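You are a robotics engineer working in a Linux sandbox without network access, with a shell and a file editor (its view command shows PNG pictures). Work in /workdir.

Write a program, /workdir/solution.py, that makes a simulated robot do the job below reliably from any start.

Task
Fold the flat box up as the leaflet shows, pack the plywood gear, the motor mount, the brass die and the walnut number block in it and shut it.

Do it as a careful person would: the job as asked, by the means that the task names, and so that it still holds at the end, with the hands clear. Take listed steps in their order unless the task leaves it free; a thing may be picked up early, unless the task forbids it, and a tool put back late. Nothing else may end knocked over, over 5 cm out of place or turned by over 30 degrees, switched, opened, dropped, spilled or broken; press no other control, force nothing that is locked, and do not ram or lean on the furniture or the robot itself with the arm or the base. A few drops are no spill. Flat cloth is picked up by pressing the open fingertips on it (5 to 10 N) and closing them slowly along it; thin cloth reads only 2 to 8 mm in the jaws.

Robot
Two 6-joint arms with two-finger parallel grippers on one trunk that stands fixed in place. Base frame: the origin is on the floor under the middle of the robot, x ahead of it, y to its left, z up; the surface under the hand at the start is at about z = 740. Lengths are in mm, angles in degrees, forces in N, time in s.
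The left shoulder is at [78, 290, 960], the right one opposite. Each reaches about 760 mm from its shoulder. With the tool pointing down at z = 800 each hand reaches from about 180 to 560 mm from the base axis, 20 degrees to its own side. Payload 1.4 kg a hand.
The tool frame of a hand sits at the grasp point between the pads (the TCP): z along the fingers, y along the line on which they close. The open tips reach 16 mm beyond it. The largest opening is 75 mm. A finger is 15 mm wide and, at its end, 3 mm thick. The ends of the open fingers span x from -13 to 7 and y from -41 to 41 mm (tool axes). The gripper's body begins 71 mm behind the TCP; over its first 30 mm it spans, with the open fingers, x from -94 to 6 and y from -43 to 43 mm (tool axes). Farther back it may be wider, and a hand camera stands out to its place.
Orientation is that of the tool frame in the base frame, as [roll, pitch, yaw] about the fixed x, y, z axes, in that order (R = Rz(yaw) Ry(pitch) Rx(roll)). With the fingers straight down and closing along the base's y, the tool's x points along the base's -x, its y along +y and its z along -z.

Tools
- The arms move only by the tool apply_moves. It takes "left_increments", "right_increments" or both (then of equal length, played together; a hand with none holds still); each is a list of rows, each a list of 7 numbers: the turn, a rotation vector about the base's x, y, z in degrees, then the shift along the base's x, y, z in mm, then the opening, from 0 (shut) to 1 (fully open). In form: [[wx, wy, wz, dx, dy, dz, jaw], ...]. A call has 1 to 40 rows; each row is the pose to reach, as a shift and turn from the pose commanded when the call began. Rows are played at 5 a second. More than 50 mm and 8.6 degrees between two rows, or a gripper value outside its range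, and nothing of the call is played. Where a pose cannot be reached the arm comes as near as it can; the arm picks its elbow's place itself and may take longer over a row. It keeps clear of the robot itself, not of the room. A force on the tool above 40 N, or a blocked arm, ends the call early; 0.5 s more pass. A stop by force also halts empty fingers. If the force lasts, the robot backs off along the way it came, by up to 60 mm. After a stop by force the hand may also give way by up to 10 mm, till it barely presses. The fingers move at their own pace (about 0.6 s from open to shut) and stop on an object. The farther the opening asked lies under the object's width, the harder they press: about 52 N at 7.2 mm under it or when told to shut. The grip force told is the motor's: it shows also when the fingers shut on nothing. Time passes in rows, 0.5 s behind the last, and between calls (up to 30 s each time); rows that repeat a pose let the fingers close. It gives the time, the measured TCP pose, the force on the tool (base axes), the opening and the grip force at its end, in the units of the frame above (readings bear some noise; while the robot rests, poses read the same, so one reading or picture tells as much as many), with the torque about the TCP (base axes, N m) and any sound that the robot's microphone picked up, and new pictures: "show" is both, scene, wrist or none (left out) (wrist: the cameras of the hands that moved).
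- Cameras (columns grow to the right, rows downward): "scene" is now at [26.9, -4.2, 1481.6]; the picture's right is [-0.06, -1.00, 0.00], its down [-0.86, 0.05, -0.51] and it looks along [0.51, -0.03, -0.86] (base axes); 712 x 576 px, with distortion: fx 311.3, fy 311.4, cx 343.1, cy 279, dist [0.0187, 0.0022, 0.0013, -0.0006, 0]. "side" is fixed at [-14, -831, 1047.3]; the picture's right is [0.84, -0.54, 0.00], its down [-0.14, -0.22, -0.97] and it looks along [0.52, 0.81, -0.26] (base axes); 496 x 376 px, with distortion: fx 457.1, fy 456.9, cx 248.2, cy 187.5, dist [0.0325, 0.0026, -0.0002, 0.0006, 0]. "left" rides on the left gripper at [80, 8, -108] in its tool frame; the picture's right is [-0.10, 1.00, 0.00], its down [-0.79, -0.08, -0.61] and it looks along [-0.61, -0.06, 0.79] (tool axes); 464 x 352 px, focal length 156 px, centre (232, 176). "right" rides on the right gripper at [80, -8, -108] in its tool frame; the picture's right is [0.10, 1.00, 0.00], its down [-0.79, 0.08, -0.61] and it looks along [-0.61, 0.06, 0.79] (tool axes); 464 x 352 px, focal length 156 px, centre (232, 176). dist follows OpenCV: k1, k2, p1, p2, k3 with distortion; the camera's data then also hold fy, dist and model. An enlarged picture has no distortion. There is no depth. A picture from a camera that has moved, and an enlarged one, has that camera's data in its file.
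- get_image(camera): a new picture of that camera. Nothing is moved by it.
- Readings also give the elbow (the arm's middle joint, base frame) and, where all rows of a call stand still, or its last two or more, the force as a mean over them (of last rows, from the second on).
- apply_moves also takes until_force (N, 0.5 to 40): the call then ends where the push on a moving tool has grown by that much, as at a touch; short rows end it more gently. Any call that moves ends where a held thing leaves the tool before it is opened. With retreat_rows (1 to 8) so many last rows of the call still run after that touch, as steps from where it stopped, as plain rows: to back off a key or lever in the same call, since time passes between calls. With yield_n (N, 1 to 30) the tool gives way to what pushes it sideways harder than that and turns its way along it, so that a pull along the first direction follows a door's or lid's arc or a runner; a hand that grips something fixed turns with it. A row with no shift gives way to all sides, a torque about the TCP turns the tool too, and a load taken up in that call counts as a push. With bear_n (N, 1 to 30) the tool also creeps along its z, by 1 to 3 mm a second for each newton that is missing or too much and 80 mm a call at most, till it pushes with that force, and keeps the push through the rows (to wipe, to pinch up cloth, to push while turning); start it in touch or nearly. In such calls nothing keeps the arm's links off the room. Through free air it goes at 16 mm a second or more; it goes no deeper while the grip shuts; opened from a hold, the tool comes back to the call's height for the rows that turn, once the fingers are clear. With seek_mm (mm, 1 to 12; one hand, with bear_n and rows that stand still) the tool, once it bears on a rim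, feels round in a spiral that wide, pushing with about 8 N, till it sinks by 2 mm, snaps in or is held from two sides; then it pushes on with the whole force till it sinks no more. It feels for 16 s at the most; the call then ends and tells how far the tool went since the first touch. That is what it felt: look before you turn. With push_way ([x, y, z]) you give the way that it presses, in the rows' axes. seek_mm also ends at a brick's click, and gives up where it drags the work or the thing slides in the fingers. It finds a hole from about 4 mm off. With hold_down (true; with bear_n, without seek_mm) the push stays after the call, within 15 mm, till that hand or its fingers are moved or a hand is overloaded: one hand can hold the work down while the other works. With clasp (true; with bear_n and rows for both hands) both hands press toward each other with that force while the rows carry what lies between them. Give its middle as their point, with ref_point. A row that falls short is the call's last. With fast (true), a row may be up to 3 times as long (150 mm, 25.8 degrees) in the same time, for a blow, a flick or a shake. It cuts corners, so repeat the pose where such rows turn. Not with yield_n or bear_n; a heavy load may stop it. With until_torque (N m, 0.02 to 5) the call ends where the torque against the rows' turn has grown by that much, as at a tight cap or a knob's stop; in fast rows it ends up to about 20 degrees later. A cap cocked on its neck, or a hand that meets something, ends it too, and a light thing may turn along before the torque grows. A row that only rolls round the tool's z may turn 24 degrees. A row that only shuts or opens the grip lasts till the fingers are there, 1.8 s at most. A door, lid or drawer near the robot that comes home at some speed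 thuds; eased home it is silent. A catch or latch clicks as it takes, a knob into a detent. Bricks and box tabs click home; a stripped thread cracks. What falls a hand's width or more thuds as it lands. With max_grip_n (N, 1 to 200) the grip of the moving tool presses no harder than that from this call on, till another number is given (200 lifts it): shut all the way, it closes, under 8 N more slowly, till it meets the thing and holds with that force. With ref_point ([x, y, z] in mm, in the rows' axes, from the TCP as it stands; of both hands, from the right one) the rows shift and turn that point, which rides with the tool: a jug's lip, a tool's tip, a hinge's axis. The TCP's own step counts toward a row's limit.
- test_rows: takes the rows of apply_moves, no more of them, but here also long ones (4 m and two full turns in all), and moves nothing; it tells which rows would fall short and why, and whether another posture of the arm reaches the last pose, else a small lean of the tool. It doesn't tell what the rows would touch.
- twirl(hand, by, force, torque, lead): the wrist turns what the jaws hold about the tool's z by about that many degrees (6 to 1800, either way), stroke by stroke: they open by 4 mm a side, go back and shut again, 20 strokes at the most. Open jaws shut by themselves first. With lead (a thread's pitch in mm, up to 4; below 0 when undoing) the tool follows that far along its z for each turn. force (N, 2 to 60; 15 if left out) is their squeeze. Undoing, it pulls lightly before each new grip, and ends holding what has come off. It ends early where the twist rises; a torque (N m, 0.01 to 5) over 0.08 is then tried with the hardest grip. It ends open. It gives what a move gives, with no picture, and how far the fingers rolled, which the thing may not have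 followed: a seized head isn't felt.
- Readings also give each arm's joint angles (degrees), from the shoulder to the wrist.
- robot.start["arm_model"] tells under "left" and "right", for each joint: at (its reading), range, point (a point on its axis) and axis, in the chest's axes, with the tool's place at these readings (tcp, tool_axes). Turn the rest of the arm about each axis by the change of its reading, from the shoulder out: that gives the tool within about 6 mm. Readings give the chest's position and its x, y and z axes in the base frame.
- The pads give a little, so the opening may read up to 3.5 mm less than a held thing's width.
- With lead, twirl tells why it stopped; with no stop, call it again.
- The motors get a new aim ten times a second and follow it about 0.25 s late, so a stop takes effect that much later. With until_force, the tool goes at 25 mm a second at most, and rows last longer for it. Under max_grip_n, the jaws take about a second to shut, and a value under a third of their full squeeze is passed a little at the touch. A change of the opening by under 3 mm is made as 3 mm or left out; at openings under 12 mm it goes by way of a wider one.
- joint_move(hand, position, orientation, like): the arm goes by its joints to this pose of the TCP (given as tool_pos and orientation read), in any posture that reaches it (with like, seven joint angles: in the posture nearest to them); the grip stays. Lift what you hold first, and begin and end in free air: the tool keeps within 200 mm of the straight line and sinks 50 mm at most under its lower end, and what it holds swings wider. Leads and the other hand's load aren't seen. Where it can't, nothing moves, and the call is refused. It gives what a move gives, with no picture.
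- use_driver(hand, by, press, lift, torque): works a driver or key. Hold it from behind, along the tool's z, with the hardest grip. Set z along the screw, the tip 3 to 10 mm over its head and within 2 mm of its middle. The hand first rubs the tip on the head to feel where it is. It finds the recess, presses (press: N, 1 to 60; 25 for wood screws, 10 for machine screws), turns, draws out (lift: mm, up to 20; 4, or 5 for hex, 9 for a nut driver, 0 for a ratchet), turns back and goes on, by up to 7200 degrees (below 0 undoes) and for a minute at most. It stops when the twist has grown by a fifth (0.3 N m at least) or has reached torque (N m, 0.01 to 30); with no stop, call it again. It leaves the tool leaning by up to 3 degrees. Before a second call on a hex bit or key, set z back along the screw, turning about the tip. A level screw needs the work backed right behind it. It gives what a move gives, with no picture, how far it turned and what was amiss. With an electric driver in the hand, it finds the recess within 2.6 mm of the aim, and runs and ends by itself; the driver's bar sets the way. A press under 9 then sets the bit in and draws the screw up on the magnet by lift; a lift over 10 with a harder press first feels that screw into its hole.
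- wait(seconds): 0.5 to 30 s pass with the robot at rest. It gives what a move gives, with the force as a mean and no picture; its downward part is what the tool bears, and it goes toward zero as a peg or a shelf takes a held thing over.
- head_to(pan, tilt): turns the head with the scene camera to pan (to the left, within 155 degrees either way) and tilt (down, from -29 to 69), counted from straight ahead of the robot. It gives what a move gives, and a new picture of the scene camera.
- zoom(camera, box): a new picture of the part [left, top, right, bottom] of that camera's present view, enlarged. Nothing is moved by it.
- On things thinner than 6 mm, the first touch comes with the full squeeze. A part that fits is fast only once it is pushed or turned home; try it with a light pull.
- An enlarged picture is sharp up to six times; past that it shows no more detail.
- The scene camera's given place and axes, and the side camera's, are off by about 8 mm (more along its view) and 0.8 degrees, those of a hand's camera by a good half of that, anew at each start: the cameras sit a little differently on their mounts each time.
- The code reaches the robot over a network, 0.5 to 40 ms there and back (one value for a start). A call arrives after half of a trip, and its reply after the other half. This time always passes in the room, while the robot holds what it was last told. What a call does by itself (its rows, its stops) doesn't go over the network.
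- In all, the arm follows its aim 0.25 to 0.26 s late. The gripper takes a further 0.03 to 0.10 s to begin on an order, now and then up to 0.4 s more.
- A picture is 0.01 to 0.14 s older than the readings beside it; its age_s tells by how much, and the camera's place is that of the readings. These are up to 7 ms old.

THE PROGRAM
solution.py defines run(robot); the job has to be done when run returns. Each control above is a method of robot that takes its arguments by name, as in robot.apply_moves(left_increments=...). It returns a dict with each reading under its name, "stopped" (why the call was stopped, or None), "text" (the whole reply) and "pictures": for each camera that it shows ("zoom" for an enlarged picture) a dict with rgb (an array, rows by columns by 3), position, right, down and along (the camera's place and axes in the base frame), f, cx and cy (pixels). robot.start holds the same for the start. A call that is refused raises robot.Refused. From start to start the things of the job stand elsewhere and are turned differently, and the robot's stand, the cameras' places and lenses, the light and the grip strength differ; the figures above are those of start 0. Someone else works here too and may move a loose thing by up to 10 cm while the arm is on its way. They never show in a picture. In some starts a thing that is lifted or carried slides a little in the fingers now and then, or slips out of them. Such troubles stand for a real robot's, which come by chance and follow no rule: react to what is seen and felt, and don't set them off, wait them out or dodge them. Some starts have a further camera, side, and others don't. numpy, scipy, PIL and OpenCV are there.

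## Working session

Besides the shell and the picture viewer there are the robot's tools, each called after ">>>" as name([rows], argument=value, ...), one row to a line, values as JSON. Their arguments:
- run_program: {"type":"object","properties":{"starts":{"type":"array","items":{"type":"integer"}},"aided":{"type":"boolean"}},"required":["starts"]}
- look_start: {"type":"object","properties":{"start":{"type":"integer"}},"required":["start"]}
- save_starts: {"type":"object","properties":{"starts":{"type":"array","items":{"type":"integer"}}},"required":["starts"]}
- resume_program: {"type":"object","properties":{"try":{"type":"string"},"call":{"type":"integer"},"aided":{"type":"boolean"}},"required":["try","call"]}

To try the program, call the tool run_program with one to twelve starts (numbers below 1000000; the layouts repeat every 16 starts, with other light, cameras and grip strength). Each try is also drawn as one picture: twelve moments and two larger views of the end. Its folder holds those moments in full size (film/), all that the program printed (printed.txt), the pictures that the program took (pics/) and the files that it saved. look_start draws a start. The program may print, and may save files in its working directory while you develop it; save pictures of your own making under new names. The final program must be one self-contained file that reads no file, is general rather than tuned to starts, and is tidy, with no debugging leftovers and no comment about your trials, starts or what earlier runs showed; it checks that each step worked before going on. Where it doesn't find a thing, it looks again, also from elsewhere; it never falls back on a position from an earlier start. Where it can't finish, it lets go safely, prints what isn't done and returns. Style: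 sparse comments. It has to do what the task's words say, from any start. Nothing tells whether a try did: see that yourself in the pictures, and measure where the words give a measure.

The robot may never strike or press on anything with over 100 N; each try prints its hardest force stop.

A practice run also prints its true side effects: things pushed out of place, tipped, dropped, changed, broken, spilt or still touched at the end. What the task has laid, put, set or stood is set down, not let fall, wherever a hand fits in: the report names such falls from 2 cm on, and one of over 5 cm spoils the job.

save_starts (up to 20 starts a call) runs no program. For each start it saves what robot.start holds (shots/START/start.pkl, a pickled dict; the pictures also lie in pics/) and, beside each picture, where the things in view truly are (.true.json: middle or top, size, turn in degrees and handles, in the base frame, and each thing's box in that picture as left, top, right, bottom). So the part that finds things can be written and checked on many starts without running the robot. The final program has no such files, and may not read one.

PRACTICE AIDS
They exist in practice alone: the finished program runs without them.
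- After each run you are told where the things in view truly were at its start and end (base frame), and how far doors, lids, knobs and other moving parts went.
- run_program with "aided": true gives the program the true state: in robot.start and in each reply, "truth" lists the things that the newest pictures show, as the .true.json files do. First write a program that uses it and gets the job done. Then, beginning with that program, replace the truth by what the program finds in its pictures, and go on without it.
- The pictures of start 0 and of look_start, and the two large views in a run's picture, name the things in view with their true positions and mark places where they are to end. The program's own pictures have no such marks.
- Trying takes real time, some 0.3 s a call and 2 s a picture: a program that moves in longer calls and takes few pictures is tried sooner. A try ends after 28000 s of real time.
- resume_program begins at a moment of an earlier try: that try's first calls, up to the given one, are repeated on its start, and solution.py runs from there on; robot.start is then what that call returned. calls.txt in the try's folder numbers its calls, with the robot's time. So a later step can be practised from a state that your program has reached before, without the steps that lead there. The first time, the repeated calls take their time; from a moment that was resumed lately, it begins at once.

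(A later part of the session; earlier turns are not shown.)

```bash
cd /workdir/dev; cat plan.py; cat pack.py
```

```text
PANEL_BOUNDS = {name: (outline(name, -CARD / 2).min(0), outline(name, CARD / 2).max(0)) for name in PANELS}
PARKS = [vec(a, b, c, d, 90, 0) for a in (-5, -25, -45, -70) for b, c, d in ((5, 95, 65), (-20, 90, 70))]


def table_slack(balls, part=np.s_[:]):
    """Clearance beyond what is needed, in mm, as in the two below."""
    height = balls[..., 2] - RADII[part] - TABLE_Z
    return np.where(IS_TIP[part], 8 * (height + 2.5), np.where(IS_FINGER[part], 4 * height, height - 10)).min(-1)


def box_slack(balls, panels, touched=(), part=np.s_[:], keen=4):
    slack = 99
    for name, T in panels.items():
        gap = block_gap(seen_from(T, balls), *PANEL_BOUNDS[name]) - RADII[part]
        near = 99 if name in touched else keen * (gap - 0.5)
        slack = np.minimum(slack, np.where(IS_FINGER[part], near, gap - 5).min(-1))
    return slack


def card_gap(points, panels):
    return np.min([block_gap(apply(inv(T), points), *PANEL_BOUNDS[name]) for name, T in panels.items()], 0)


def shapes_of(angles, changes):
    """Each panel's poses in the box's frame, for a list of changes to the angles."""
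    series = {name: np.array([change.get(name, angles.get(name, 0)) for change in changes]) for name in CREASES}
    return panel_poses(np.tile(np.eye(4), (len(changes), 1, 1)), series)


class Stroke:
    """Ways of doing one thing with one hand, in the box's frame: tool poses [way, step], and for
    each step the opening, the downward push and the box's shape. Ways that foul the box are dropped."""

    def __init__(self, T, opening, shapes, press=0.0, touched=(), cost=0.0):
        self.opening, self.press = (np.broadcast_to(a, T.shape[1]).astype(float) for a in (opening, press))
        self.shapes = shapes
        balls = hand_balls(T, self.opening)
        slack = np.minimum(table_slack(balls + FLOOR_Z * UP, HAND), box_slack(balls, shapes, touched, HAND)).min(1)
        keep = slack > 0
        self.T, self.slack, self.cost = T[keep], slack[keep], np.broadcast_to(cost, len(T))[keep]


class Way:
    """One of a stroke's ways, by one hand."""

    def __init__(self, stroke, side, index, score, q, balls):
        self.side, self.score, self.q, self.balls = side, score, q, balls
        self.T, self.opening, self.pushes = stroke.T[index], stroke.opening, -np.outer(stroke.press, UP)


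class Room:
    """What stands round the box, as blocks (pose, low corner, high corner)."""
    margin = 10

    def __init__(self):
        self.blocks, self.table = {}, None
        self.doubt, self.chance = 0, np.random.default_rng(5)

    @contextmanager
    def without(self, names):
        blocks = {name: self.blocks.pop(name) for name in names if name in self.blocks}
        yield
        self.blocks.update(blocks)

    def inset(self, points):
        """How far inside the table's edge these points lie."""
        return -block_gap(apply(inv(self.table[0]), points), *self.table[1:])

    def slack(self, balls, touched=()):
        slack = np.minimum(body_gap(balls) - 14, table_slack(balls))
        for name, (T, low, high) in self.blocks.items():
            gap = block_gap(seen_from(T, balls), low, high) - RADII
            near = 99 if name in touched else 2 * (gap - 3)
            slack = np.minimum(slack, np.where(IS_FINGER, near, gap - self.margin).min(-1))
        return slack

    def gap(self, points, but=()):
        """How far these points are from the trunk and from what stands round the box."""
        gaps = [block_gap(apply(inv(T), points), low, high) for name, (T, low, high) in self.blocks.items() if name not in but]
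        return np.min(gaps + [block_gap(points, *TRUNK)], 0)

    def ways(self, stroke, box, sides=tuple(SIGN), tried=30, touched=()):
        """A stroke's possible ways with the box at this pose, the best first; with doubt, less surely so."""
        found = []
        for side in sides:
            q = many_ik(side, box @ stroke.T)
            room = 2 * (joint_room(q).min(1) - 5)
            room[np.abs(np.diff(q, axis=1)).max((1, 2), initial=0) > 100] = -1
            slack = np.minimum(room, stroke.slack)
            bonus = 0.1 * np.minimum(room, 40) - stroke.cost - np.maximum(80 - q[..., 2].min(1), 0) / 8
            bonus += self.chance.uniform(-1.5, 1.5, len(q)) * self.doubt
            order = np.argsort(-np.minimum(slack, 12) - bonus)
            order = order[slack[order] > 0]
            if len(order) > tried:
                order = order[np.r_[np.arange(tried // 3), np.linspace(tried // 3, len(order) - 1, tried - tried // 3).astype(int)]]
            balls = arm_balls(side, q[order], stroke.opening)
            slack = np.minimum(slack[order], self.slack(balls, touched).min(1))
            order, balls, slack = order[slack > 0], balls[slack > 0], slack[slack > 0]
            slack = np.minimum(slack, box_slack(seen_from(box, balls[..., ~HAND, :]), stroke.shapes, (), ~HAND).min(1))
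            if stroke.press.any():
                driven = q[order] + deflection(side, q[order], -np.outer(stroke.press, UP))
                slack = np.minimum(slack, body_gap(arm_balls(side, driven, stroke.opening)).min(1) - 12)
                slack = np.minimum(slack, 2 * (joint_room(driven).min(1) - 3))
                slack = np.minimum(slack, self.inset(balls[:, stroke.press > 0][:, :, IS_TIP]).max(2).min(1) - 4)
            found += [Way(stroke, side, i, min(s, 12) + bonus[i], q[i], b) for i, s, b in zip(order, slack, balls) if s > 0]
        return sorted(found, key=lambda way: -way.score)

    def pair(self, ways, hold, box):
        """The best of these ways together with a way of holding by the other hand, and their score."""
        holds, best = self.ways(hold, box, sorted({OTHER[way.side] for way in ways}), 60), None
        for way in ways:
            others = [h for h in holds if h.side != way.side]
            if not others or best and way.score + others[0].score < best[0]:
                continue
            raised, pressed = np.array([h.balls[[0, -1], None] for h in others]).swapaxes(0, 1)
            gaps = np.minimum(arms_gap(pressed, way.balls[::2]).min(1) - 24, arms_gap(raised, way.balls[[-3, -1]]).min(1) - 18)
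            for other, gap in zip(others, gaps):
                score = way.score + other.score + min(gap - 25, 0) / 2
                if gap > 0 and (not best or score > best[0]):
                    best = score, way, other
        return best

    def route(self, side, start, goal, opening, other, boxes, loaded, berth):
        """Joint angles to pass through on a free way from start to goal, or None."""
        def slack(q):
            balls = arm_balls(side, q, opening)
            spare = [self.slack(balls) - 9, box_slack(balls, boxes, keen=0.7) - 9, arms_gap(balls, other) - 18 - berth,
                     body_gap(balls) - 18 - berth, 2 * (balls[..., IS_TIP, 2].min(-1) - TABLE_Z - 25), 4 * (joint_room(q) - 3)]
            if loaded:
                load = balls[..., IS_TIP, :].mean(-2) + 10 * UP
                spare += [self.gap(load) - 42, card_gap(load, boxes) - 42]
            return np.stack(spare, -1)

        ends = np.minimum(slack(np.array([start, goal])) - 3, 0)

        def free(a, b):
            q = np.linspace(a, b, int(np.abs(b - a).max() / 2) + 2)
            floors = [least + 2 * np.maximum(np.abs(q - end).max(1, keepdims=True) - 9, 0) for end, least in zip((start, goal), ends)]
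            return (slack(q) >= np.minimum(np.minimum(*floors), 0)).all()

        if free(start, goal):
            return [goal]
        rng = np.random.default_rng(0)
        raised = [many_ik(side, lifted(fk(side, q), (0, 0, z))) for q in (start, goal) for z in (40, 90, 150)]
        around = [end + rng.normal(0, 1, (25, 6)) * (12, 12, 15, 20, 15, 20) for end in (start, goal, (start + goal) / 2)]
        stops = np.concatenate([raised, PARKS, *around])
        stops = stops[slack(stops).min(1) > 4]
        length = lambda a, b: np.abs((a - b) * (1.3, 1.3, 1, 0.7, 0.6, 0.4)).max()
        stops = sorted(stops, key=lambda q: length(start, q) + length(q, goal))[:40]
        firsts, lasts = [], []
        for q in stops:
            first, last = free(start, q), free(q, goal)
            if first and last:
                return [q, goal]
            firsts += [q] * int(first)
            lasts += [q] * int(last)
        for a, b in sorted(((a, b) for a in firsts for b in lasts), key=lambda ab: length(start, ab[0]) + length(*ab) + length(ab[1], goal))[:80]:
            if free(a, b):
                return [a, b, goal]


def leanings(most, count, seed=0):
    """Orientations with the fingers within so many degrees of straight down, and their tilts."""
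    rng = np.random.default_rng(seed)
    tilt, toward, yaw = most * rng.random(count) ** 0.7, rng.uniform(0, 360, count), rng.uniform(0, 360, count)
    return turns(2, toward) @ turns(1, tilt) @ turns(2, yaw - toward) @ DOWN, tilt


def hover(T, height=78):
    return lifted(T, np.maximum(height - T[..., 2, 3] - 16 * T[..., 2, 2], 30)[..., None] * UP)


class Mover(Rig):
    """Brings the hands to where they work, round whatever is in the way."""

    def __init__(self, robot):
        super().__init__(robot)
        self.room = Room()

    def balls(self, side):
        arm = self.arms[side]
        return arm_balls(side, many_ik(side, arm.aimed()), 75 * arm.jaw)

    def try_go(self, side, goal, opening):
        """Goes to these joint angles by a free way; by a wider one if the robot balks at it."""
        arm = self.arms[side]
        if not arm.in_step and not self.carried:
            self.settle(side)
        for berth in (0, 25):
            start = many_ik(side, arm.aimed())
            widest = max(opening, 75 * arm.jaw, arm.width)
            stops = self.room.route(side, start, goal, widest, self.balls(OTHER[side]), self.belief.panels(), self.carried, berth)
            if stops is None:
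                return False
            path = []
            for a, b in zip([start] + stops, stops):
                n = int(np.abs((b - a) * (1.2, 1.2, 1, 0.8, 0.8, 0.7)).max() / 5.5) + 1
                path += [fk(side, q) for q in (*np.linspace(a, b, n + 1)[1:], b)]
            with suppress(Shortfall):
                self.play({side: path}, {side: opening / 75}, free=True)
                return True
        return False

    def park(self, side, clear_of=None, parks=PARKS):
        for q in parks:
            balls = arm_balls(side, q, 75)
            spare = min(self.room.slack(balls), box_slack(balls, self.belief.panels()))
            if spare > 15 and (clear_of is None or arms_gap(balls, clear_of).min() > 35):
                if self.try_go(side, q, 75 * self.arms[side].jaw):
                    return True
        return False

    def make_room(self, way):
        if arms_gap(self.balls(OTHER[way.side]), way.balls).min() < 30:
            if not self.park(OTHER[way.side], way.balls) and not (self.park(way.side) and self.park(OTHER[way.side], way.balls)):
                raise Mishap('the arms are in each other\'s way')

    def go(self, way, step=0, opening=None, alone=True):
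        """Brings a hand to a pose of its way; if it works alone, the other arm may have to give way."""
        move = lambda: self.try_go(way.side, way.q[step], way.opening[step] if opening is None else opening)
        if not (move() or alone and self.park(OTHER[way.side], way.balls) and move() or self.park(way.side) and move()):
            raise Mishap('there is no free way for the %s hand' % way.side)

    def follow(self, side, T, opening=None, pushes=None, mm=14.0, **options):
        """Passes through these poses from where the hand is, in short rows."""
        arm = self.arms[side]
        T = np.reshape(T, (-1, 4, 4))
        opening = np.broadcast_to(75 * arm.jaw if opening is None else opening, len(T))
        pushes = np.broadcast_to(np.zeros(3) if pushes is None else pushes, (len(T), 3))
        path, jaws, forces, last = [], [], [], (arm.aimed(), 75 * arm.jaw, arm.push)
        for step in zip(T, opening, pushes):
            part = line(last[0], step[0], mm, 7, (step[1] - last[1]) / 9 * last[2].any())
            path += part
            jaws += list(np.linspace(last[1], step[1], len(part) + 1)[1:] / 75)
            forces += list(np.linspace(last[2], step[2], len(part) + 1)[1:])
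            last = step
        self.play({side: path}, {side: jaws}, {side: forces}, **options)

    def force(self, side, goal, opening, limit, lag, tries=4, upward=True):
        """Goes to a pose against a load, leaning harder while the hand falls behind. Gives by how much it still does."""
        for _ in range(tries):
            self.follow(side, goal, opening, mm=10)
            behind = self.arms[side].insist(goal, limit, upward)
            if behind < lag:
                break
        return behind

    def withdraw(self):
        """Lets go and lifts whichever hand is down at the work. A part that is still held is set down first."""
        for side, arm in self.arms.items():
            arm.load, arm.most_lean = np.zeros(6), Arm.most_lean
            for turn in range(4):
                if self.carried and self.carried[0] == side and arm.width > 20:
                    with suppress(Mishap):
                        self.set_down(side, turn)
        self.carried = None
        for side in 2 * list(SIGN):
            with suppress(Mishap):
                self.let_go(side)

    def set_down(self, side, turn):
        """Takes a part back to where it lay, or in the last turn lowers it where it is."""
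        T, (above, down) = self.arms[side].tool(), self.carried[1]
        if turn == 3:
            down = lifted(T, (down[2, 3] - T[2, 3]) * UP)
        over = [lifted(T, max(above[2, 3] - T[2, 3], 0) * UP), above] * bool(np.hypot(*(T - down)[:2, 3]) > 15)
        self.follow(side, over + [down, down], 0, mm=10)
        self.carried = None

    def let_go(self, side):
        arm = self.arms[side]
        T = arm.tool()
        if apply(T, TIP)[2] < TABLE_Z + 70:
            self.play({side: [T] * 3}, {side: min(arm.width + 14, 75) / 75 * (arm.width > 1)}, max_grip_n=200)
            self.follow(side, [lifted(T, -12 * T[:3, 2]), hover(lifted(T, -16 * T[:3, 2]), FLOOR_Z + 95)])

    def leave(self):
        self.withdraw()
        for side in SIGN:
            try:
                self.park(side)
            except Mishap:
                self.withdraw()


# Room for the parts in the box's frame, clear of the ears, the wings and the flap.
CELLS = [(u, v, CARD / 2) for u in (-38, 22) for v in (-36, 36)]
OPEN_BOX = {**dict.fromkeys(CREASES, 88), 'back': 38, 'lid': 0}
PACKING_LOW, PACKING_HIGH = vec(-75, -77, -99), vec(60, 77, 99)


def grasp_poses(places, yaws, pitch):
    """Tool poses [place, yaw] for gripping a part whose underside lies at these places."""
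    tip = np.asarray(places, float)[:, None] + (10 + 3 * abs(np.sin(np.radians(pitch)))) * UP
    return tip_poses(turns(2, yaws) @ ry(pitch) @ DOWN, tip) @ pose(p=(0, 0, 7))


def rake_stroke(angles, name, part, pulls, costs):
< truncated lines 301-377 >
...(self, name, way):
        """Brings the hand over a part and gives how the part is seen to lie from there, compared with what was thought.
        A part that has been found again where it was last missed is only hidden."""
        self.make_room(way)
        self.go(way)
        thought = self.part_pose(name)
        place = thought[:3, 3]
        if not (self.spot(name, self.picture(way.side), place, 30, 0.55) or np.linalg.norm(place - self.missed) < 12
                or self.spot_closely(name, self.wide, place, 130)):
            del self.room.blocks[name]
            self.missed = place
            raise Mishap('the %s is not where it was' % name)
        self.missed = UP
        seen = min((self.part_pose(name) @ pose(rz(a)) for a in (0, 180)), key=lambda T: strides(T, thought, 1, 1))
        seen = pose(thought[:3, :3], seen[:3, 3]) if name in ROUND else seen
        if strides(seen, thought, 18, 14) > 1:
            raise Mishap('the %s has been moved' % name)
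        return seen @ inv(thought)

    def transfer(self, name, pick, put, packing):
        side, arm, box = pick.side, self.arms[pick.side], self.belief.box()
        width, grasp = put.opening[0] - 10, inv(self.part_pose(name)) @ box @ pick.T[1]
        T = self.close_in(name, pick) @ box @ pick.T
        self.follow(side, [T[0], *descent(T[1])], pick.opening[0], max_grip_n=200)
        self.play({side: [T[1]] * 5}, {side: 0})
        del self.room.blocks[name]
        self.carried = side, T
        holding = lambda: width - 8 < arm.width < width + 4
        if not holding():
            raise Mishap('the %s is not in the jaws' % name)
        self.follow(side, T[0])
        self.make_room(put)
        self.go(put, opening=0)
        if packing:
            self.look(side)
        T = (self.belief.box() if packing else box) @ put.T
        self.follow(side, [T[1], *descent(T[2])], mm=12)
        if not holding():
            raise Mishap('the %s has slipped' % name)
        self.carried = None
        self.set_part(name, lifted(T[2] @ inv(grasp), -0.5 * UP))
        self.play({side: [T[2]] * 4}, {side: put.opening[0] / 75})
        self.follow(side, T[[1, 0]])
        self.spot(name, self.picture(side), self.part_pose(name)[:3, 3], 25)

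    def awkwardness(self, name, places):
        """How much too far off, or too close to other things or to a dead end, a part would lie at these places."""
        wanting = (arm_reach(places) - 520, 1.5 * (105 - self.room.gap(places + 160 * UP)),
                   90 - card_gap(places + 70 * UP, self.belief.panels()), (60 - self.room.gap(places + 9 * UP, (name,))) * 0.7,
                   *(35 - np.linalg.norm(places - end, axis=-1) / 2 for end in self.dead_ends))
        return np.maximum(wanting, 0).sum(0)

    def rake_way(self, name):
        """A way of drawing a part to where it is easier to grip."""
        box, T = self.belief.box(), self.part_pose(name)
        pulls = np.concatenate([turns(2, np.arange(0, 360, 10))[:, :, 0] * length for length in (30, 65)])
        rims = apply(T, part_rim(name)) + 9 * UP + pulls[:, None] * vec(0, 0.5, 1)[:, None, None, None]
        gaps = np.minimum(np.minimum(self.room.gap(rims, (name,)), card_gap(rims, self.belief.panels())), self.room.inset(rims)).min(2)
        gain = self.awkwardness(name, T[:3, 3]) - self.awkwardness(name, T[:3, 3] + pulls)
        good = (gaps[1:] > np.minimum(gaps[0], 8)).all(0) & (gain > 0.4 * np.linalg.norm(pulls, axis=1))
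        if not good.any():
            return None
        stroke = rake_stroke(self.belief.angles(), name, inv(box) @ T, pulls[good] @ box[:3, :3], -gain[good] / 8)
        return next(iter(self.room.ways(stroke, box, tried=90, touched=(name,))), None)

    def rake(self, name, way):
        T = self.belief.box() @ way.T
        T = self.close_in(name, way) @ T
        self.follow(way.side, T, 0, way.pushes, mm=8)
        place = self.part_pose(name)[:3, 3] + (T[5] - T[4])[:3, 3] / 2
        del self.room.blocks[name]
        self.spot(name, self.picture(way.side), place, 55, 0.6)

    def handle(self, action, name, way, *more):
        self.tries['handle', name] += 1
        if self.tries['handle', name] > 16:
            raise Trouble('the %s can not be brought to its place' % name)
        try:
            action(name, way, *more)
        except Mishap:
            if self.carried and self.arms[way.side].width < 20:
                self.last_seen[name] = self.arms[way.side].tool()[:3, 3] * (1, 1, 0) + TABLE_Z * UP
            self.withdraw()
            if name not in self.room.blocks:
                self.spot(name, self.picture(way.side), self.last_seen[name], 130)
            self.disturb()
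            self.measure(way.side)
        self.seek()

    def seek(self):
        """Looks for the parts that are missing, in the box and where they were, with the arms in other places each time."""
        for turn in range(11):
            self.check_things()
            places = {name: (self.last_seen.get(name, vec(600, 50, TABLE_Z)), self.belief.box()[:3, 3]) for name in PARTS}
            missing = [name for name in PARTS if name not in self.room.blocks
                       and not (turn and any(self.spot_closely(name, self.wide, near, 220) for near in places[name]))]
            if not missing:
                return
            name, near = missing[0], places[missing[0]][turn // 2 % 2]
            if side := turn % 2 and self.glance(apply(inv(self.belief.box()), near)):
                view = self.picture(side)
                if not self.spot(name, view, near, 250):
                    self.spot_closely(name, view, near, 110)
            else:
                for side in SIGN:
                    self.park(side, parks=np.roll(PARKS[::-1], -turn, 0))
        raise Trouble('the %s is not to be seen' % name)

    def set_aside(self, name, goal, plans, shunned=UP):
        """Puts a part at a handy place on the table where there is room left, well away from a shunned point."""
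        spots = plan_grid((450, 0), (280, 700), 14, TABLE_Z).reshape(-1, 3)
        distance = np.linalg.norm(spots - self.part_pose(name)[:3, 3], axis=1)
        keep = (self.room.inset(spots) > 42) & (arm_reach(spots) < 600) & (spots[:, 0] > 230) & (distance > 40)
        keep &= (np.linalg.norm(spots - shunned, axis=1) > 200) & (self.room.gap(spots + 160 * UP) > 105)
        spots, distance = spots[keep], distance[keep]
        room = np.minimum(self.room_left(spots + 3 * UP, goal, plans) - 50, self.room.gap(spots + 5 * UP, (name,)) - 46)
        cost = distance / 100 + np.maximum(25 - room, 0) / 6 + np.maximum(arm_reach(spots) - 530, 0) / 10
        cost += 5 * ~self.wide.inside(self.wide.project(spots), 45)
        order = [i for i in np.argsort(cost) if room[i] > 0]
        order = order[:6] + order[6:200:10]
        if ways := order and self.transfer_ways(name, spots[order], cost[order], goal):
            self.handle(self.transfer, name, *ways, False)
        return bool(ways)

    def draw_nearer(self, name):
        if way := self.rake_way(name):
            self.handle(self.rake, name, way)
        return bool(way)

    def bring_near(self, name, goal, plans=()):
        return self.set_aside(name, goal, plans) or self.draw_nearer(name)

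    def pack_one(self, name):
        shifts = np.array([(du, dv, 0) for du in (-5, 0, 5) for dv in (-6, 0, 6)])
        places = apply(self.belief.box(), (np.array(CELLS)[:, None] + shifts).reshape(-1, 3))
        if ways := self.transfer_ways(name, places, np.tile(np.linalg.norm(shifts, axis=1) / 3, len(CELLS))):
            self.handle(self.transfer, name, *ways, True)
        return bool(ways)

    def nearest_first(self, names):
        return sorted(names, key=lambda name: arm_reach(self.part_pose(name)[:3, 3]))

    def pack(self):
        self.seek()
        while left := self.nearest_first(name for name in PARTS if not self.is_packed(name)):
            if any(map(self.pack_one, left)) or any(self.bring_near(name, self.belief.box()) for name in left):
                self.room.margin = 10
            elif self.room.margin > 0:
                self.room.margin -= 2.5
                self.dead_ends += tuple(self.part_pose(name)[:3, 3] for name in left)
            else:
                raise Trouble('the %s can not be reached' % left[0])

    def carry_way(self, goal):
        box, angles = self.belief.box(), self.belief.angles()
        path = np.array([blend(box, goal, t) for t in (0, 0, 0, 0.25, 0.5, 0.75, 1, 1, 1)])
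        rims = rim_points(panel_poses(path[2:7], angles), PANELS)[0][:, ::2]
        gaps = self.room.gap(rims).min(1)
        if gaps[1:].min() < min(gaps[0] - 2, 10):
            return None
        strokes = [carry_stroke(angles, name, roll) for name in SIDES if angles[name] > 55 for roll in (-10, 5)] or [slide_stroke(angles)]
        return max((way for stroke in strokes for way in self.room.ways(stroke, path)), key=lambda way: way.score, default=None)

    def places_for_box(self):
        """Poses in front of the robot at which the box's base is on the table and the blank clear of everything, the likely ones first."""
        x, y, heading = (a.ravel() for a in np.meshgrid(np.arange(320, 500, 20), np.arange(-240, 120, 20), np.arange(50, 111, 6)))
        boxes = poses_of(turns(2, heading), np.c_[x, y, 0 * x + FLOOR_Z])
        corners = outline('base') @ np.swapaxes(boxes[:, :3, :3], 1, 2) + boxes[:, None, :3, 3]
        gap = self.room.gap(rim_points(panel_poses(boxes, self.belief.angles()), PANELS)[0][:, ::4]).min(1)
        inset = self.room.inset(corners).min(1)
        cost = np.hypot(np.hypot((x - 400) / 35, (y + 70) / 70), (heading - 82) / 12) + np.maximum(70 - gap, 0) / 30 + np.maximum(25 - inset, 0) / 20
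        return [boxes[i] for i in np.argsort(cost) if gap[i] > 15 and inset[i] > -5]

    def best_places(self, urgency):
        """Poses for the box, with the ways of carrying it there and of as many coming steps as can be done there."""
        coming, found, hard = coming_steps(self.belief.angles(), self.tries), [], []
        here = self.belief.box()
        for box in [here] + self.places_for_box()[:240]:
            most = max([len(plans) for _, _, plans, _ in found], default=1)
            if any(i < most and not self.plan(coming[i][1], box) for i in hard):
                continue
            carry = box is here or self.carry_way(box)
            plans = list(takewhile(bool, (self.plan(choices, box) for _, choices in coming))) if carry else []
            if carry and len(plans) < len(coming):
                hard = [len(plans)] + [i for i in hard if i != len(plans)]
            if plans:
                scores = [min(plan[0] / (len(plan) - 1), 8) for plan in plans]
                found.append((10 * len(plans) + min(scores) + np.mean(scores) + urgency * scores[0] + 2 * (box is here), box, plans, carry))
            if sum(len(plans) == len(coming) for _, _, plans, _ in found) >= 5:
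                break
        return sorted(found, key=lambda item: -item[0])

    def room_left(self, points, goal, ways):
        """How far points just above the table are from the box on its way to a goal, and from the hands on theirs."""
        box, angles = self.belief.box(), self.belief.angles()
        gaps = [card_gap(points, panel_poses(blend(box, goal, t), angles)) for t in np.linspace(0, 1, 6)]
        for way in ways:
            step, ball = np.nonzero(way.balls[..., 2] - RADII < TABLE_Z + 30)
            gaps.append((np.linalg.norm(points[:, None, :2] - way.balls[step, ball, :2], axis=-1) - RADII[ball]).min(1, initial=999))
        return np.min(gaps, 0)

    def is_awkward(self, name, goal):
        """Whether a part would be hard to grip with the box standing open at a goal."""
        with self.room.without(set(PARTS) - {name}):
            return not any(picks and picks[0].score > -13 for *_, picks in self.picks(name, goal, OPEN_BOX))

    def clear_for(self, goal, ways):
        """Sets aside the parts that would be in the way of the box or the hands, and fetches those that would be out of reach."""
        in_way = lambda name: self.room_left(apply(self.part_pose(name), part_rim(name)) + 3 * UP, goal, ways).min() < 12
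        while due := self.nearest_first(name for name in self.wanted if in_way(name) or self.is_awkward(name, goal)):
            place = self.part_pose(due[0])[:3, 3]
            crowd = [name for name in self.nearest_first(PARTS) if 0 < np.linalg.norm(self.part_pose(name)[:3, 3] - place) < 190]
            if not any(self.bring_near(name, goal, ways) for name in due) and not any(self.set_aside(name, goal, ways, place) for name in crowd):
                break
        return not any(map(in_way, self.wanted))

    def relocate(self, step):
        """Sets aside the parts that are in the way and slides the box to where the hands can get at this step and those after it."""
        self.tries['relocate', step] += 1
        if self.tries['relocate', step] > 5:
            raise Trouble('there is no place where the hands can get at the box')
        if self.wanted:
            self.seek()
        with self.room.without(PARTS):
            places = self.best_places(self.tries['relocate', step] ** 2 / 2)
        for _, goal, plans, carry in places[:6]:
            ways = [way for plan in plans for way in plan[1:]] + [carry] * (carry is not True)
            if self.clear_for(goal, ways) and (way := carry is True or self.carry_way(goal)):
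                if way is not True:
                    self.attempt(self.carry, {side: (self.belief[side], 5) for side in SIDES if self.belief[side] > 55}, way, goal)
                self.placed = strides(self.belief.box(), goal, 25, 7) < 1
                return

    def fold_up(self):
        while steps := next_steps(self.belief.angles(), self.tries):
            if is_latched(self.belief.angles()) and self.clicks < 2 and self.tries['roll', 'front'] < 3:
                steps = [('roll', 'front')]
            ready = self.placed or steps[0][1] in SIDES or self.tries['relocate', steps[0]] > 1
            if not (ready and self.take(steps)):
                self.relocate(steps[0])

    def close(self):
        self.wanted, step = (), ('shut', 'lid')
        for name in PARTS:
            self.room.blocks.pop(name, None)
        while not is_shut(self.belief.angles()):
            if not self.take([step]):
                self.relocate(step)
        if not self.in_sight:
            raise Mishap('the box is not to be seen')

    def persist(self, stage):
        """Runs a stage, and takes it up again after a mishap between its steps."""
        for turn in range(7):
            try:
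                if turn:
                    self.withdraw()
                    self.disturb()
                    self.measure('right')
                return stage()
            except (Mishap, self.robot.Refused) as mishap:
                reason = mishap
        raise Trouble(reason)
```

```bash
cd /workdir/dev; cat dry.py; cat h4.py; cat build.py; ls /workdir/runs/092_start159 /workdir/runs/092_start159/pics | head -80
```

```text
"""Dry run of the planning with a kinematic stand-in for the robot."""
from lib import *
import sys, traceback
exec(open('/workdir/dev/main.py').read())
class Fake:
    Refused=KeyError
    def __init__(s,i):
        s.start=start(i); s.T={a:measured_pose(s.start,a) for a in SIGN}; s.w={a:75. for a in SIGN}; s.t=0; s.calls=0; s.hold=None
    def reply(s):
        r={'stopped':None,'text':'click click' if 0 else ''}
        for a in SIGN:
            q=many_ik(a,s.T[a]); r[a+'_joint angles']=np.insert(q,2,0); r[a+'_gripper_width']=s.w[a]
        return r
    def apply_moves(s,**k):
        s.calls+=1; n=0
        for a in SIGN:
            rows=k.get(a+'_increments')
            if rows: r=np.array(rows[-1]); s.T[a]=pose(rot(r[:3])@s.T[a][:3,:3],s.T[a][:3,3]+r[3:6]); s.w[a]=max(75*r[6],s.hold or 0); n=len(rows)
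        s.t+=n/5+0.5
        return s.reply()
    def joint_move(s,**k): return s.reply()
    def wait(s,seconds): s.t+=seconds
Arm.expected_lag=lambda self,q,way:np.zeros(6); Arm.learn=lambda *a:None
class Dry(Packer):
    def look(s,*c): s.robot.t+=0.3; return True
    def picture(s,n): return None
    def check_things(s): pass
    def spot(s,name,*a):
        if name not in s.room.blocks: s.set_part(name,s.moved)
        return True
    def fit(s,*a): return True
    def locate(s): return True
    def measure(s,side): s.settle_for(s.belief.vague())
    def take(s,steps):
        t=time.time(); before=Counter(s.tries); ok=super().take(steps); st=list(s.tries-before)
        if VERB or not ok: print('  ',st or ('none of',steps),'%.0fs'%(time.time()-t),round(s.robot.t),flush=True)
        return ok
    def plan(s,c,box):
        s.lastplan=super().plan(c,box); return s.lastplan
    def attempt(s,action,changes,way,*more):
        if action.__name__=='carry': s.notes.append('CARRY%s%.0f(%.0f,%.0f,%.0f)'%(way.side[0].upper(),way.score,*more[0][:2,3],np.degrees(np.arctan2(more[0][1,0],more[0][0,0]))))
        else: s.notes.append('%s%s%.0f'%(action.__name__[:2],way.side[0].upper(),s.lastplan[0]))
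        if action.__name__=='bend' and np.degrees(np.arccos(-way.T[:,2,2].max()))<42 and s.belief[list(changes)[0]]<54: changes={list(changes)[0]:(72,5)}
        if action.__name__=='prise':
            n=list(changes)[-1]; changes={'top':(20,5)} if n=='inner' else {n:(35,5)}
        super().attempt(action,changes,way,*more)
    def press_home(s,way): super().press_home(way); s.clicks=2
    def withdraw(s):
        e=sys.exc_info()[1]
        if e: print('   MISHAP',e,[f.name for f in traceback.extract_tb(e.__traceback__)][1:],flush=True)
        super().withdraw()
    def transfer(s,name,way,put,packing):
        s.robot.hold=put.opening[0]-11; a=s.part_pose(name)[:2,3]
        try: super().transfer(name,way,put,packing)
        finally: s.robot.hold=None
        if not packing: s.notes.append('%s%s%.0f>(%.0f,%.0f)'%(name.split()[-1],way.side[0].upper(),way.score,*s.part_pose(name)[:2,3]))
        else: s.notes.append('pk%s%.0f/%.0f'%(way.side[0].upper(),way.score,put.score))
    def rake(s,name,way):
        T=s.belief.box()@way.T; s.moved=lifted(s.part_pose(name),0.85*(T[5]-T[4])[:3,3]); super().rake(name,way); s.notes.append('rake%s%s%.0f'%(name.split()[-1],way.side[0].upper(),way.score))
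    def spot_closely(s,*a): return True
    def seek(s):
        for n in PARTS:
            if n not in s.room.blocks: s.set_part(n,pose(p=s.last_seen[n]))
    def best_places(s,*a):
        t=time.time(); r=super().best_places(*a); print('   places %.0fs'%(time.time()-t),[(round(a),len(p)) for a,b,p,c in r[:4]],flush=True); return r
def setup(i):
    w=Dry(Fake(i)); w.notes=[]; tr=truth(i); b=w.belief; b.x[:56]=0
    b.put_box((*tr['flat box']['centre'][:2],tr['flat box']['yaw']-90),0.1,0.1)
    b.observe(w.wide,PANELS,(20,10,6,4,3)); w.wanted=(); w.map_room([w.wide]); w.wanted=tuple(PARTS)
    for n in list(w.room.blocks):
        if n.startswith('thing') and w.room.blocks[n][0][1,3]>-350: del w.room.blocks[n]
    known={0:(640,270,40),6:(594,233,56),13:(640,230,50),14:(598,163,56),5:(559,198,56),2:(523,163,56),4:(523,92,56)}
    for n,t in tr.items():
        if n in PARTS: w.set_part(n,pose(rz(t['yaw']*(PARTS[n][0]!=PARTS[n][1])),(*t['centre'][:2],TABLE_Z)))
    c=tr.get('carriage')
    if c: c=(*c['centre'][:2],c['yaw'])
    elif i in (6,14,5,2,4): c=known[i]
    else:
        th=[t for t in find_things(w.wide,w.room.table,[]) if max(t[2][:2])>40 and t[0][1,3]>0 and w.wide.sample(w.wide.hue,w.wide.project(apply(t[0],[(14,0,28),(0,14,28)]))).max()>0.12]
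        c=(*th[0][0][:2,3],np.degrees(np.arctan2(th[0][0][1,0],th[0][0][0,0]))+90*(th[0][2][1]>th[0][2][0])) if th else known.get(i)
    if c: w.room.blocks['thing']=pose(rz(c[2]),(*c[:2],TABLE_Z)),vec(-55,-23,0),vec(55,23,28)
    return w
VERB=0
if __name__=='__main__':
    VERB='v' in sys.argv
    for i in [int(a) for a in sys.argv[1:] if a.isdigit()]:
        t0=time.time(); w=setup(i); print('==',i,w.belief['box'].round(),flush=True)
        try:
            for side in ('left','right'): assert w.park(side,parks=PARKS[::-1])
            w.fold_up(); w.pack(); w.close(); w.leave()
        except Trouble as e: print('   TROUBLE',e)
        except Exception: print(traceback.format_exc()[-600:])
        print('  ',' '.join(w.notes)); print('   robot %.0f s, %d calls, cpu %.0f s'%(w.robot.t,w.robot.calls,time.time()-t0),flush=True)
"""Packing one part from hard places."""
from dry import *
import dry, copy
CACHE={}
def case(seed):
    rng=np.random.default_rng(seed)
    while True:
        i=int(rng.integers(16))
        if i not in CACHE: CACHE[i]=setup(i)
        w=copy.deepcopy(CACHE[i]); name=list(PARTS)[rng.integers(4)]
        p0=w.part_pose(list(PARTS)[rng.integers(4)])[:3,3]
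        for n in PARTS: del w.room.blocks[n]
        w.belief.put_box((390,-70 if i not in (1,8,11) else -50,75),.1,.1)
        for n,a in {**OPEN_BOX,**{k:v[0] for k,v in LATCHED.items()}}.items(): w.belief.expect(n,a,1)
        for k in range(20):
            if seed>=1000 and 'thing' in w.room.blocks: p0=w.room.blocks['thing'][0][:3,3]
            p=p0+rz(rng.uniform(0,360))[:,0]*rng.uniform(30,100); T=pose(rz(rng.uniform(0,360)),p); rim=apply(T,part_rim(name))+5*UP
            if w.room.gap(rim).min()>4 and w.room.inset(rim).min()>2 and card_gap(rim,w.belief.panels()).min()>45 and ((arm_reach(p)>620 or w.room.gap(p+5*UP)<60) if seed<1000 else arm_reach(p)>540 and w.room.gap(p+5*UP)<50): break
        else: continue
        cells=list(rng.permutation(4))
        for n in PARTS: w.set_part(n,T if n==name else w.belief.box()@pose(p=CELLS[cells.pop()]))
        return i,w,name
if __name__=='__main__':
  a,b,c=map(int,sys.argv[1:4]); bad=0
  for seed in (range(a,b,c) if len(sys.argv)<5 else map(int,sys.argv[4:])):
    t0=time.time(); i,w,name=case(seed); p=w.part_pose(name)[:3,3]; head='%d L%d %s %s r%.0f g%.0f'%(seed,i,name.split()[-1],p[:2].round(),arm_reach(p),w.room.gap(p+5*UP,(name,)))
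    try:
        for side in ('left','right'): w.park(side,parks=PARKS[::-1])
        w.persist(w.pack); r='ok'
    except Trouble as e: r='FAIL %s r%.0f'%(w.part_pose(name)[:2,3].round(),arm_reach(w.part_pose(name)[:3,3])); bad+=1
    print(head,r,' '.join(w.notes).replace(name.split()[-1],''),'%.0fs'%(time.time()-t0),flush=True)
import sys,glob,base64,zlib,os
# usage: build.py main.py [run call] ; build.py final
os.chdir('/workdir/dev')
src=''.join(open(m+'.py').read() for m in open('modules.txt').read().split())
if sys.argv[1]=='final':
    src+=open('main.py').read()
else:
    src+=open('hooks.py').read()+open('dev.py').read()
    src+='\nSAVES=[]\n'
    for run,call in zip(sys.argv[2::2],sys.argv[3::2]):
        d=glob.glob(f'/workdir/runs/{run}*')[0]
        src+=f"SAVES.append(({int(call)},{base64.b64encode(zlib.compress(open(f'{d}/state_{call}.pkl','rb').read()))!r}))\n"
    src+='\n\n'+open(sys.argv[1]).read()
    src+='''
_run=run
def run(robot):
    try: _run(robot)
    except Exception:
        log(traceback.format_exc()[-1200:]); print('exception')
'''
compile(src,'s','exec'); open('/workdir/solution.py','w').write(src)
/workdir/runs/092_start159:
calls.txt
film
film.png
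pics
printed.txt
solution.py

/workdir/runs/092_start159/pics:
000_left.json
000_left.png
000_right.json
000_right.png
000_scene.json
000_scene.png
000_side.json
000_side.png
004_scene.json
004_scene.png
005_zoom.json
005_zoom.png
009_right.json
009_right.png
012_right.json
012_right.png
014_right.json
014_right.png
017_right.json
017_right.png
020_right.json
020_right.png
022_right.json
022_right.png
025_right.json
025_right.png
027_right.json
027_right.png
029_right.json
029_right.png
030_scene.json
030_scene.png
031_zoom.json
031_zoom.png
036_left.json
036_left.png
039_left.json
039_left.png
041_left.json
041_left.png
044_left.json
044_left.png
046_left.json
046_left.png
049_left.json
049_left.png
051_left.json
051_left.png
054_left.json
054_left.png
057_left.json
057_left.png
058_scene.json
058_scene.png
059_zoom.json
059_zoom.png
060_scene.json
060_scene.png
063_right.json
063_right.png
068_right.json
068_right.png
069_zoom.json
069_zoom.png
070_scene.json
070_scene.png
072_right.json
072_right.png
078_right.json
078_right.png
079_zoom.json
```

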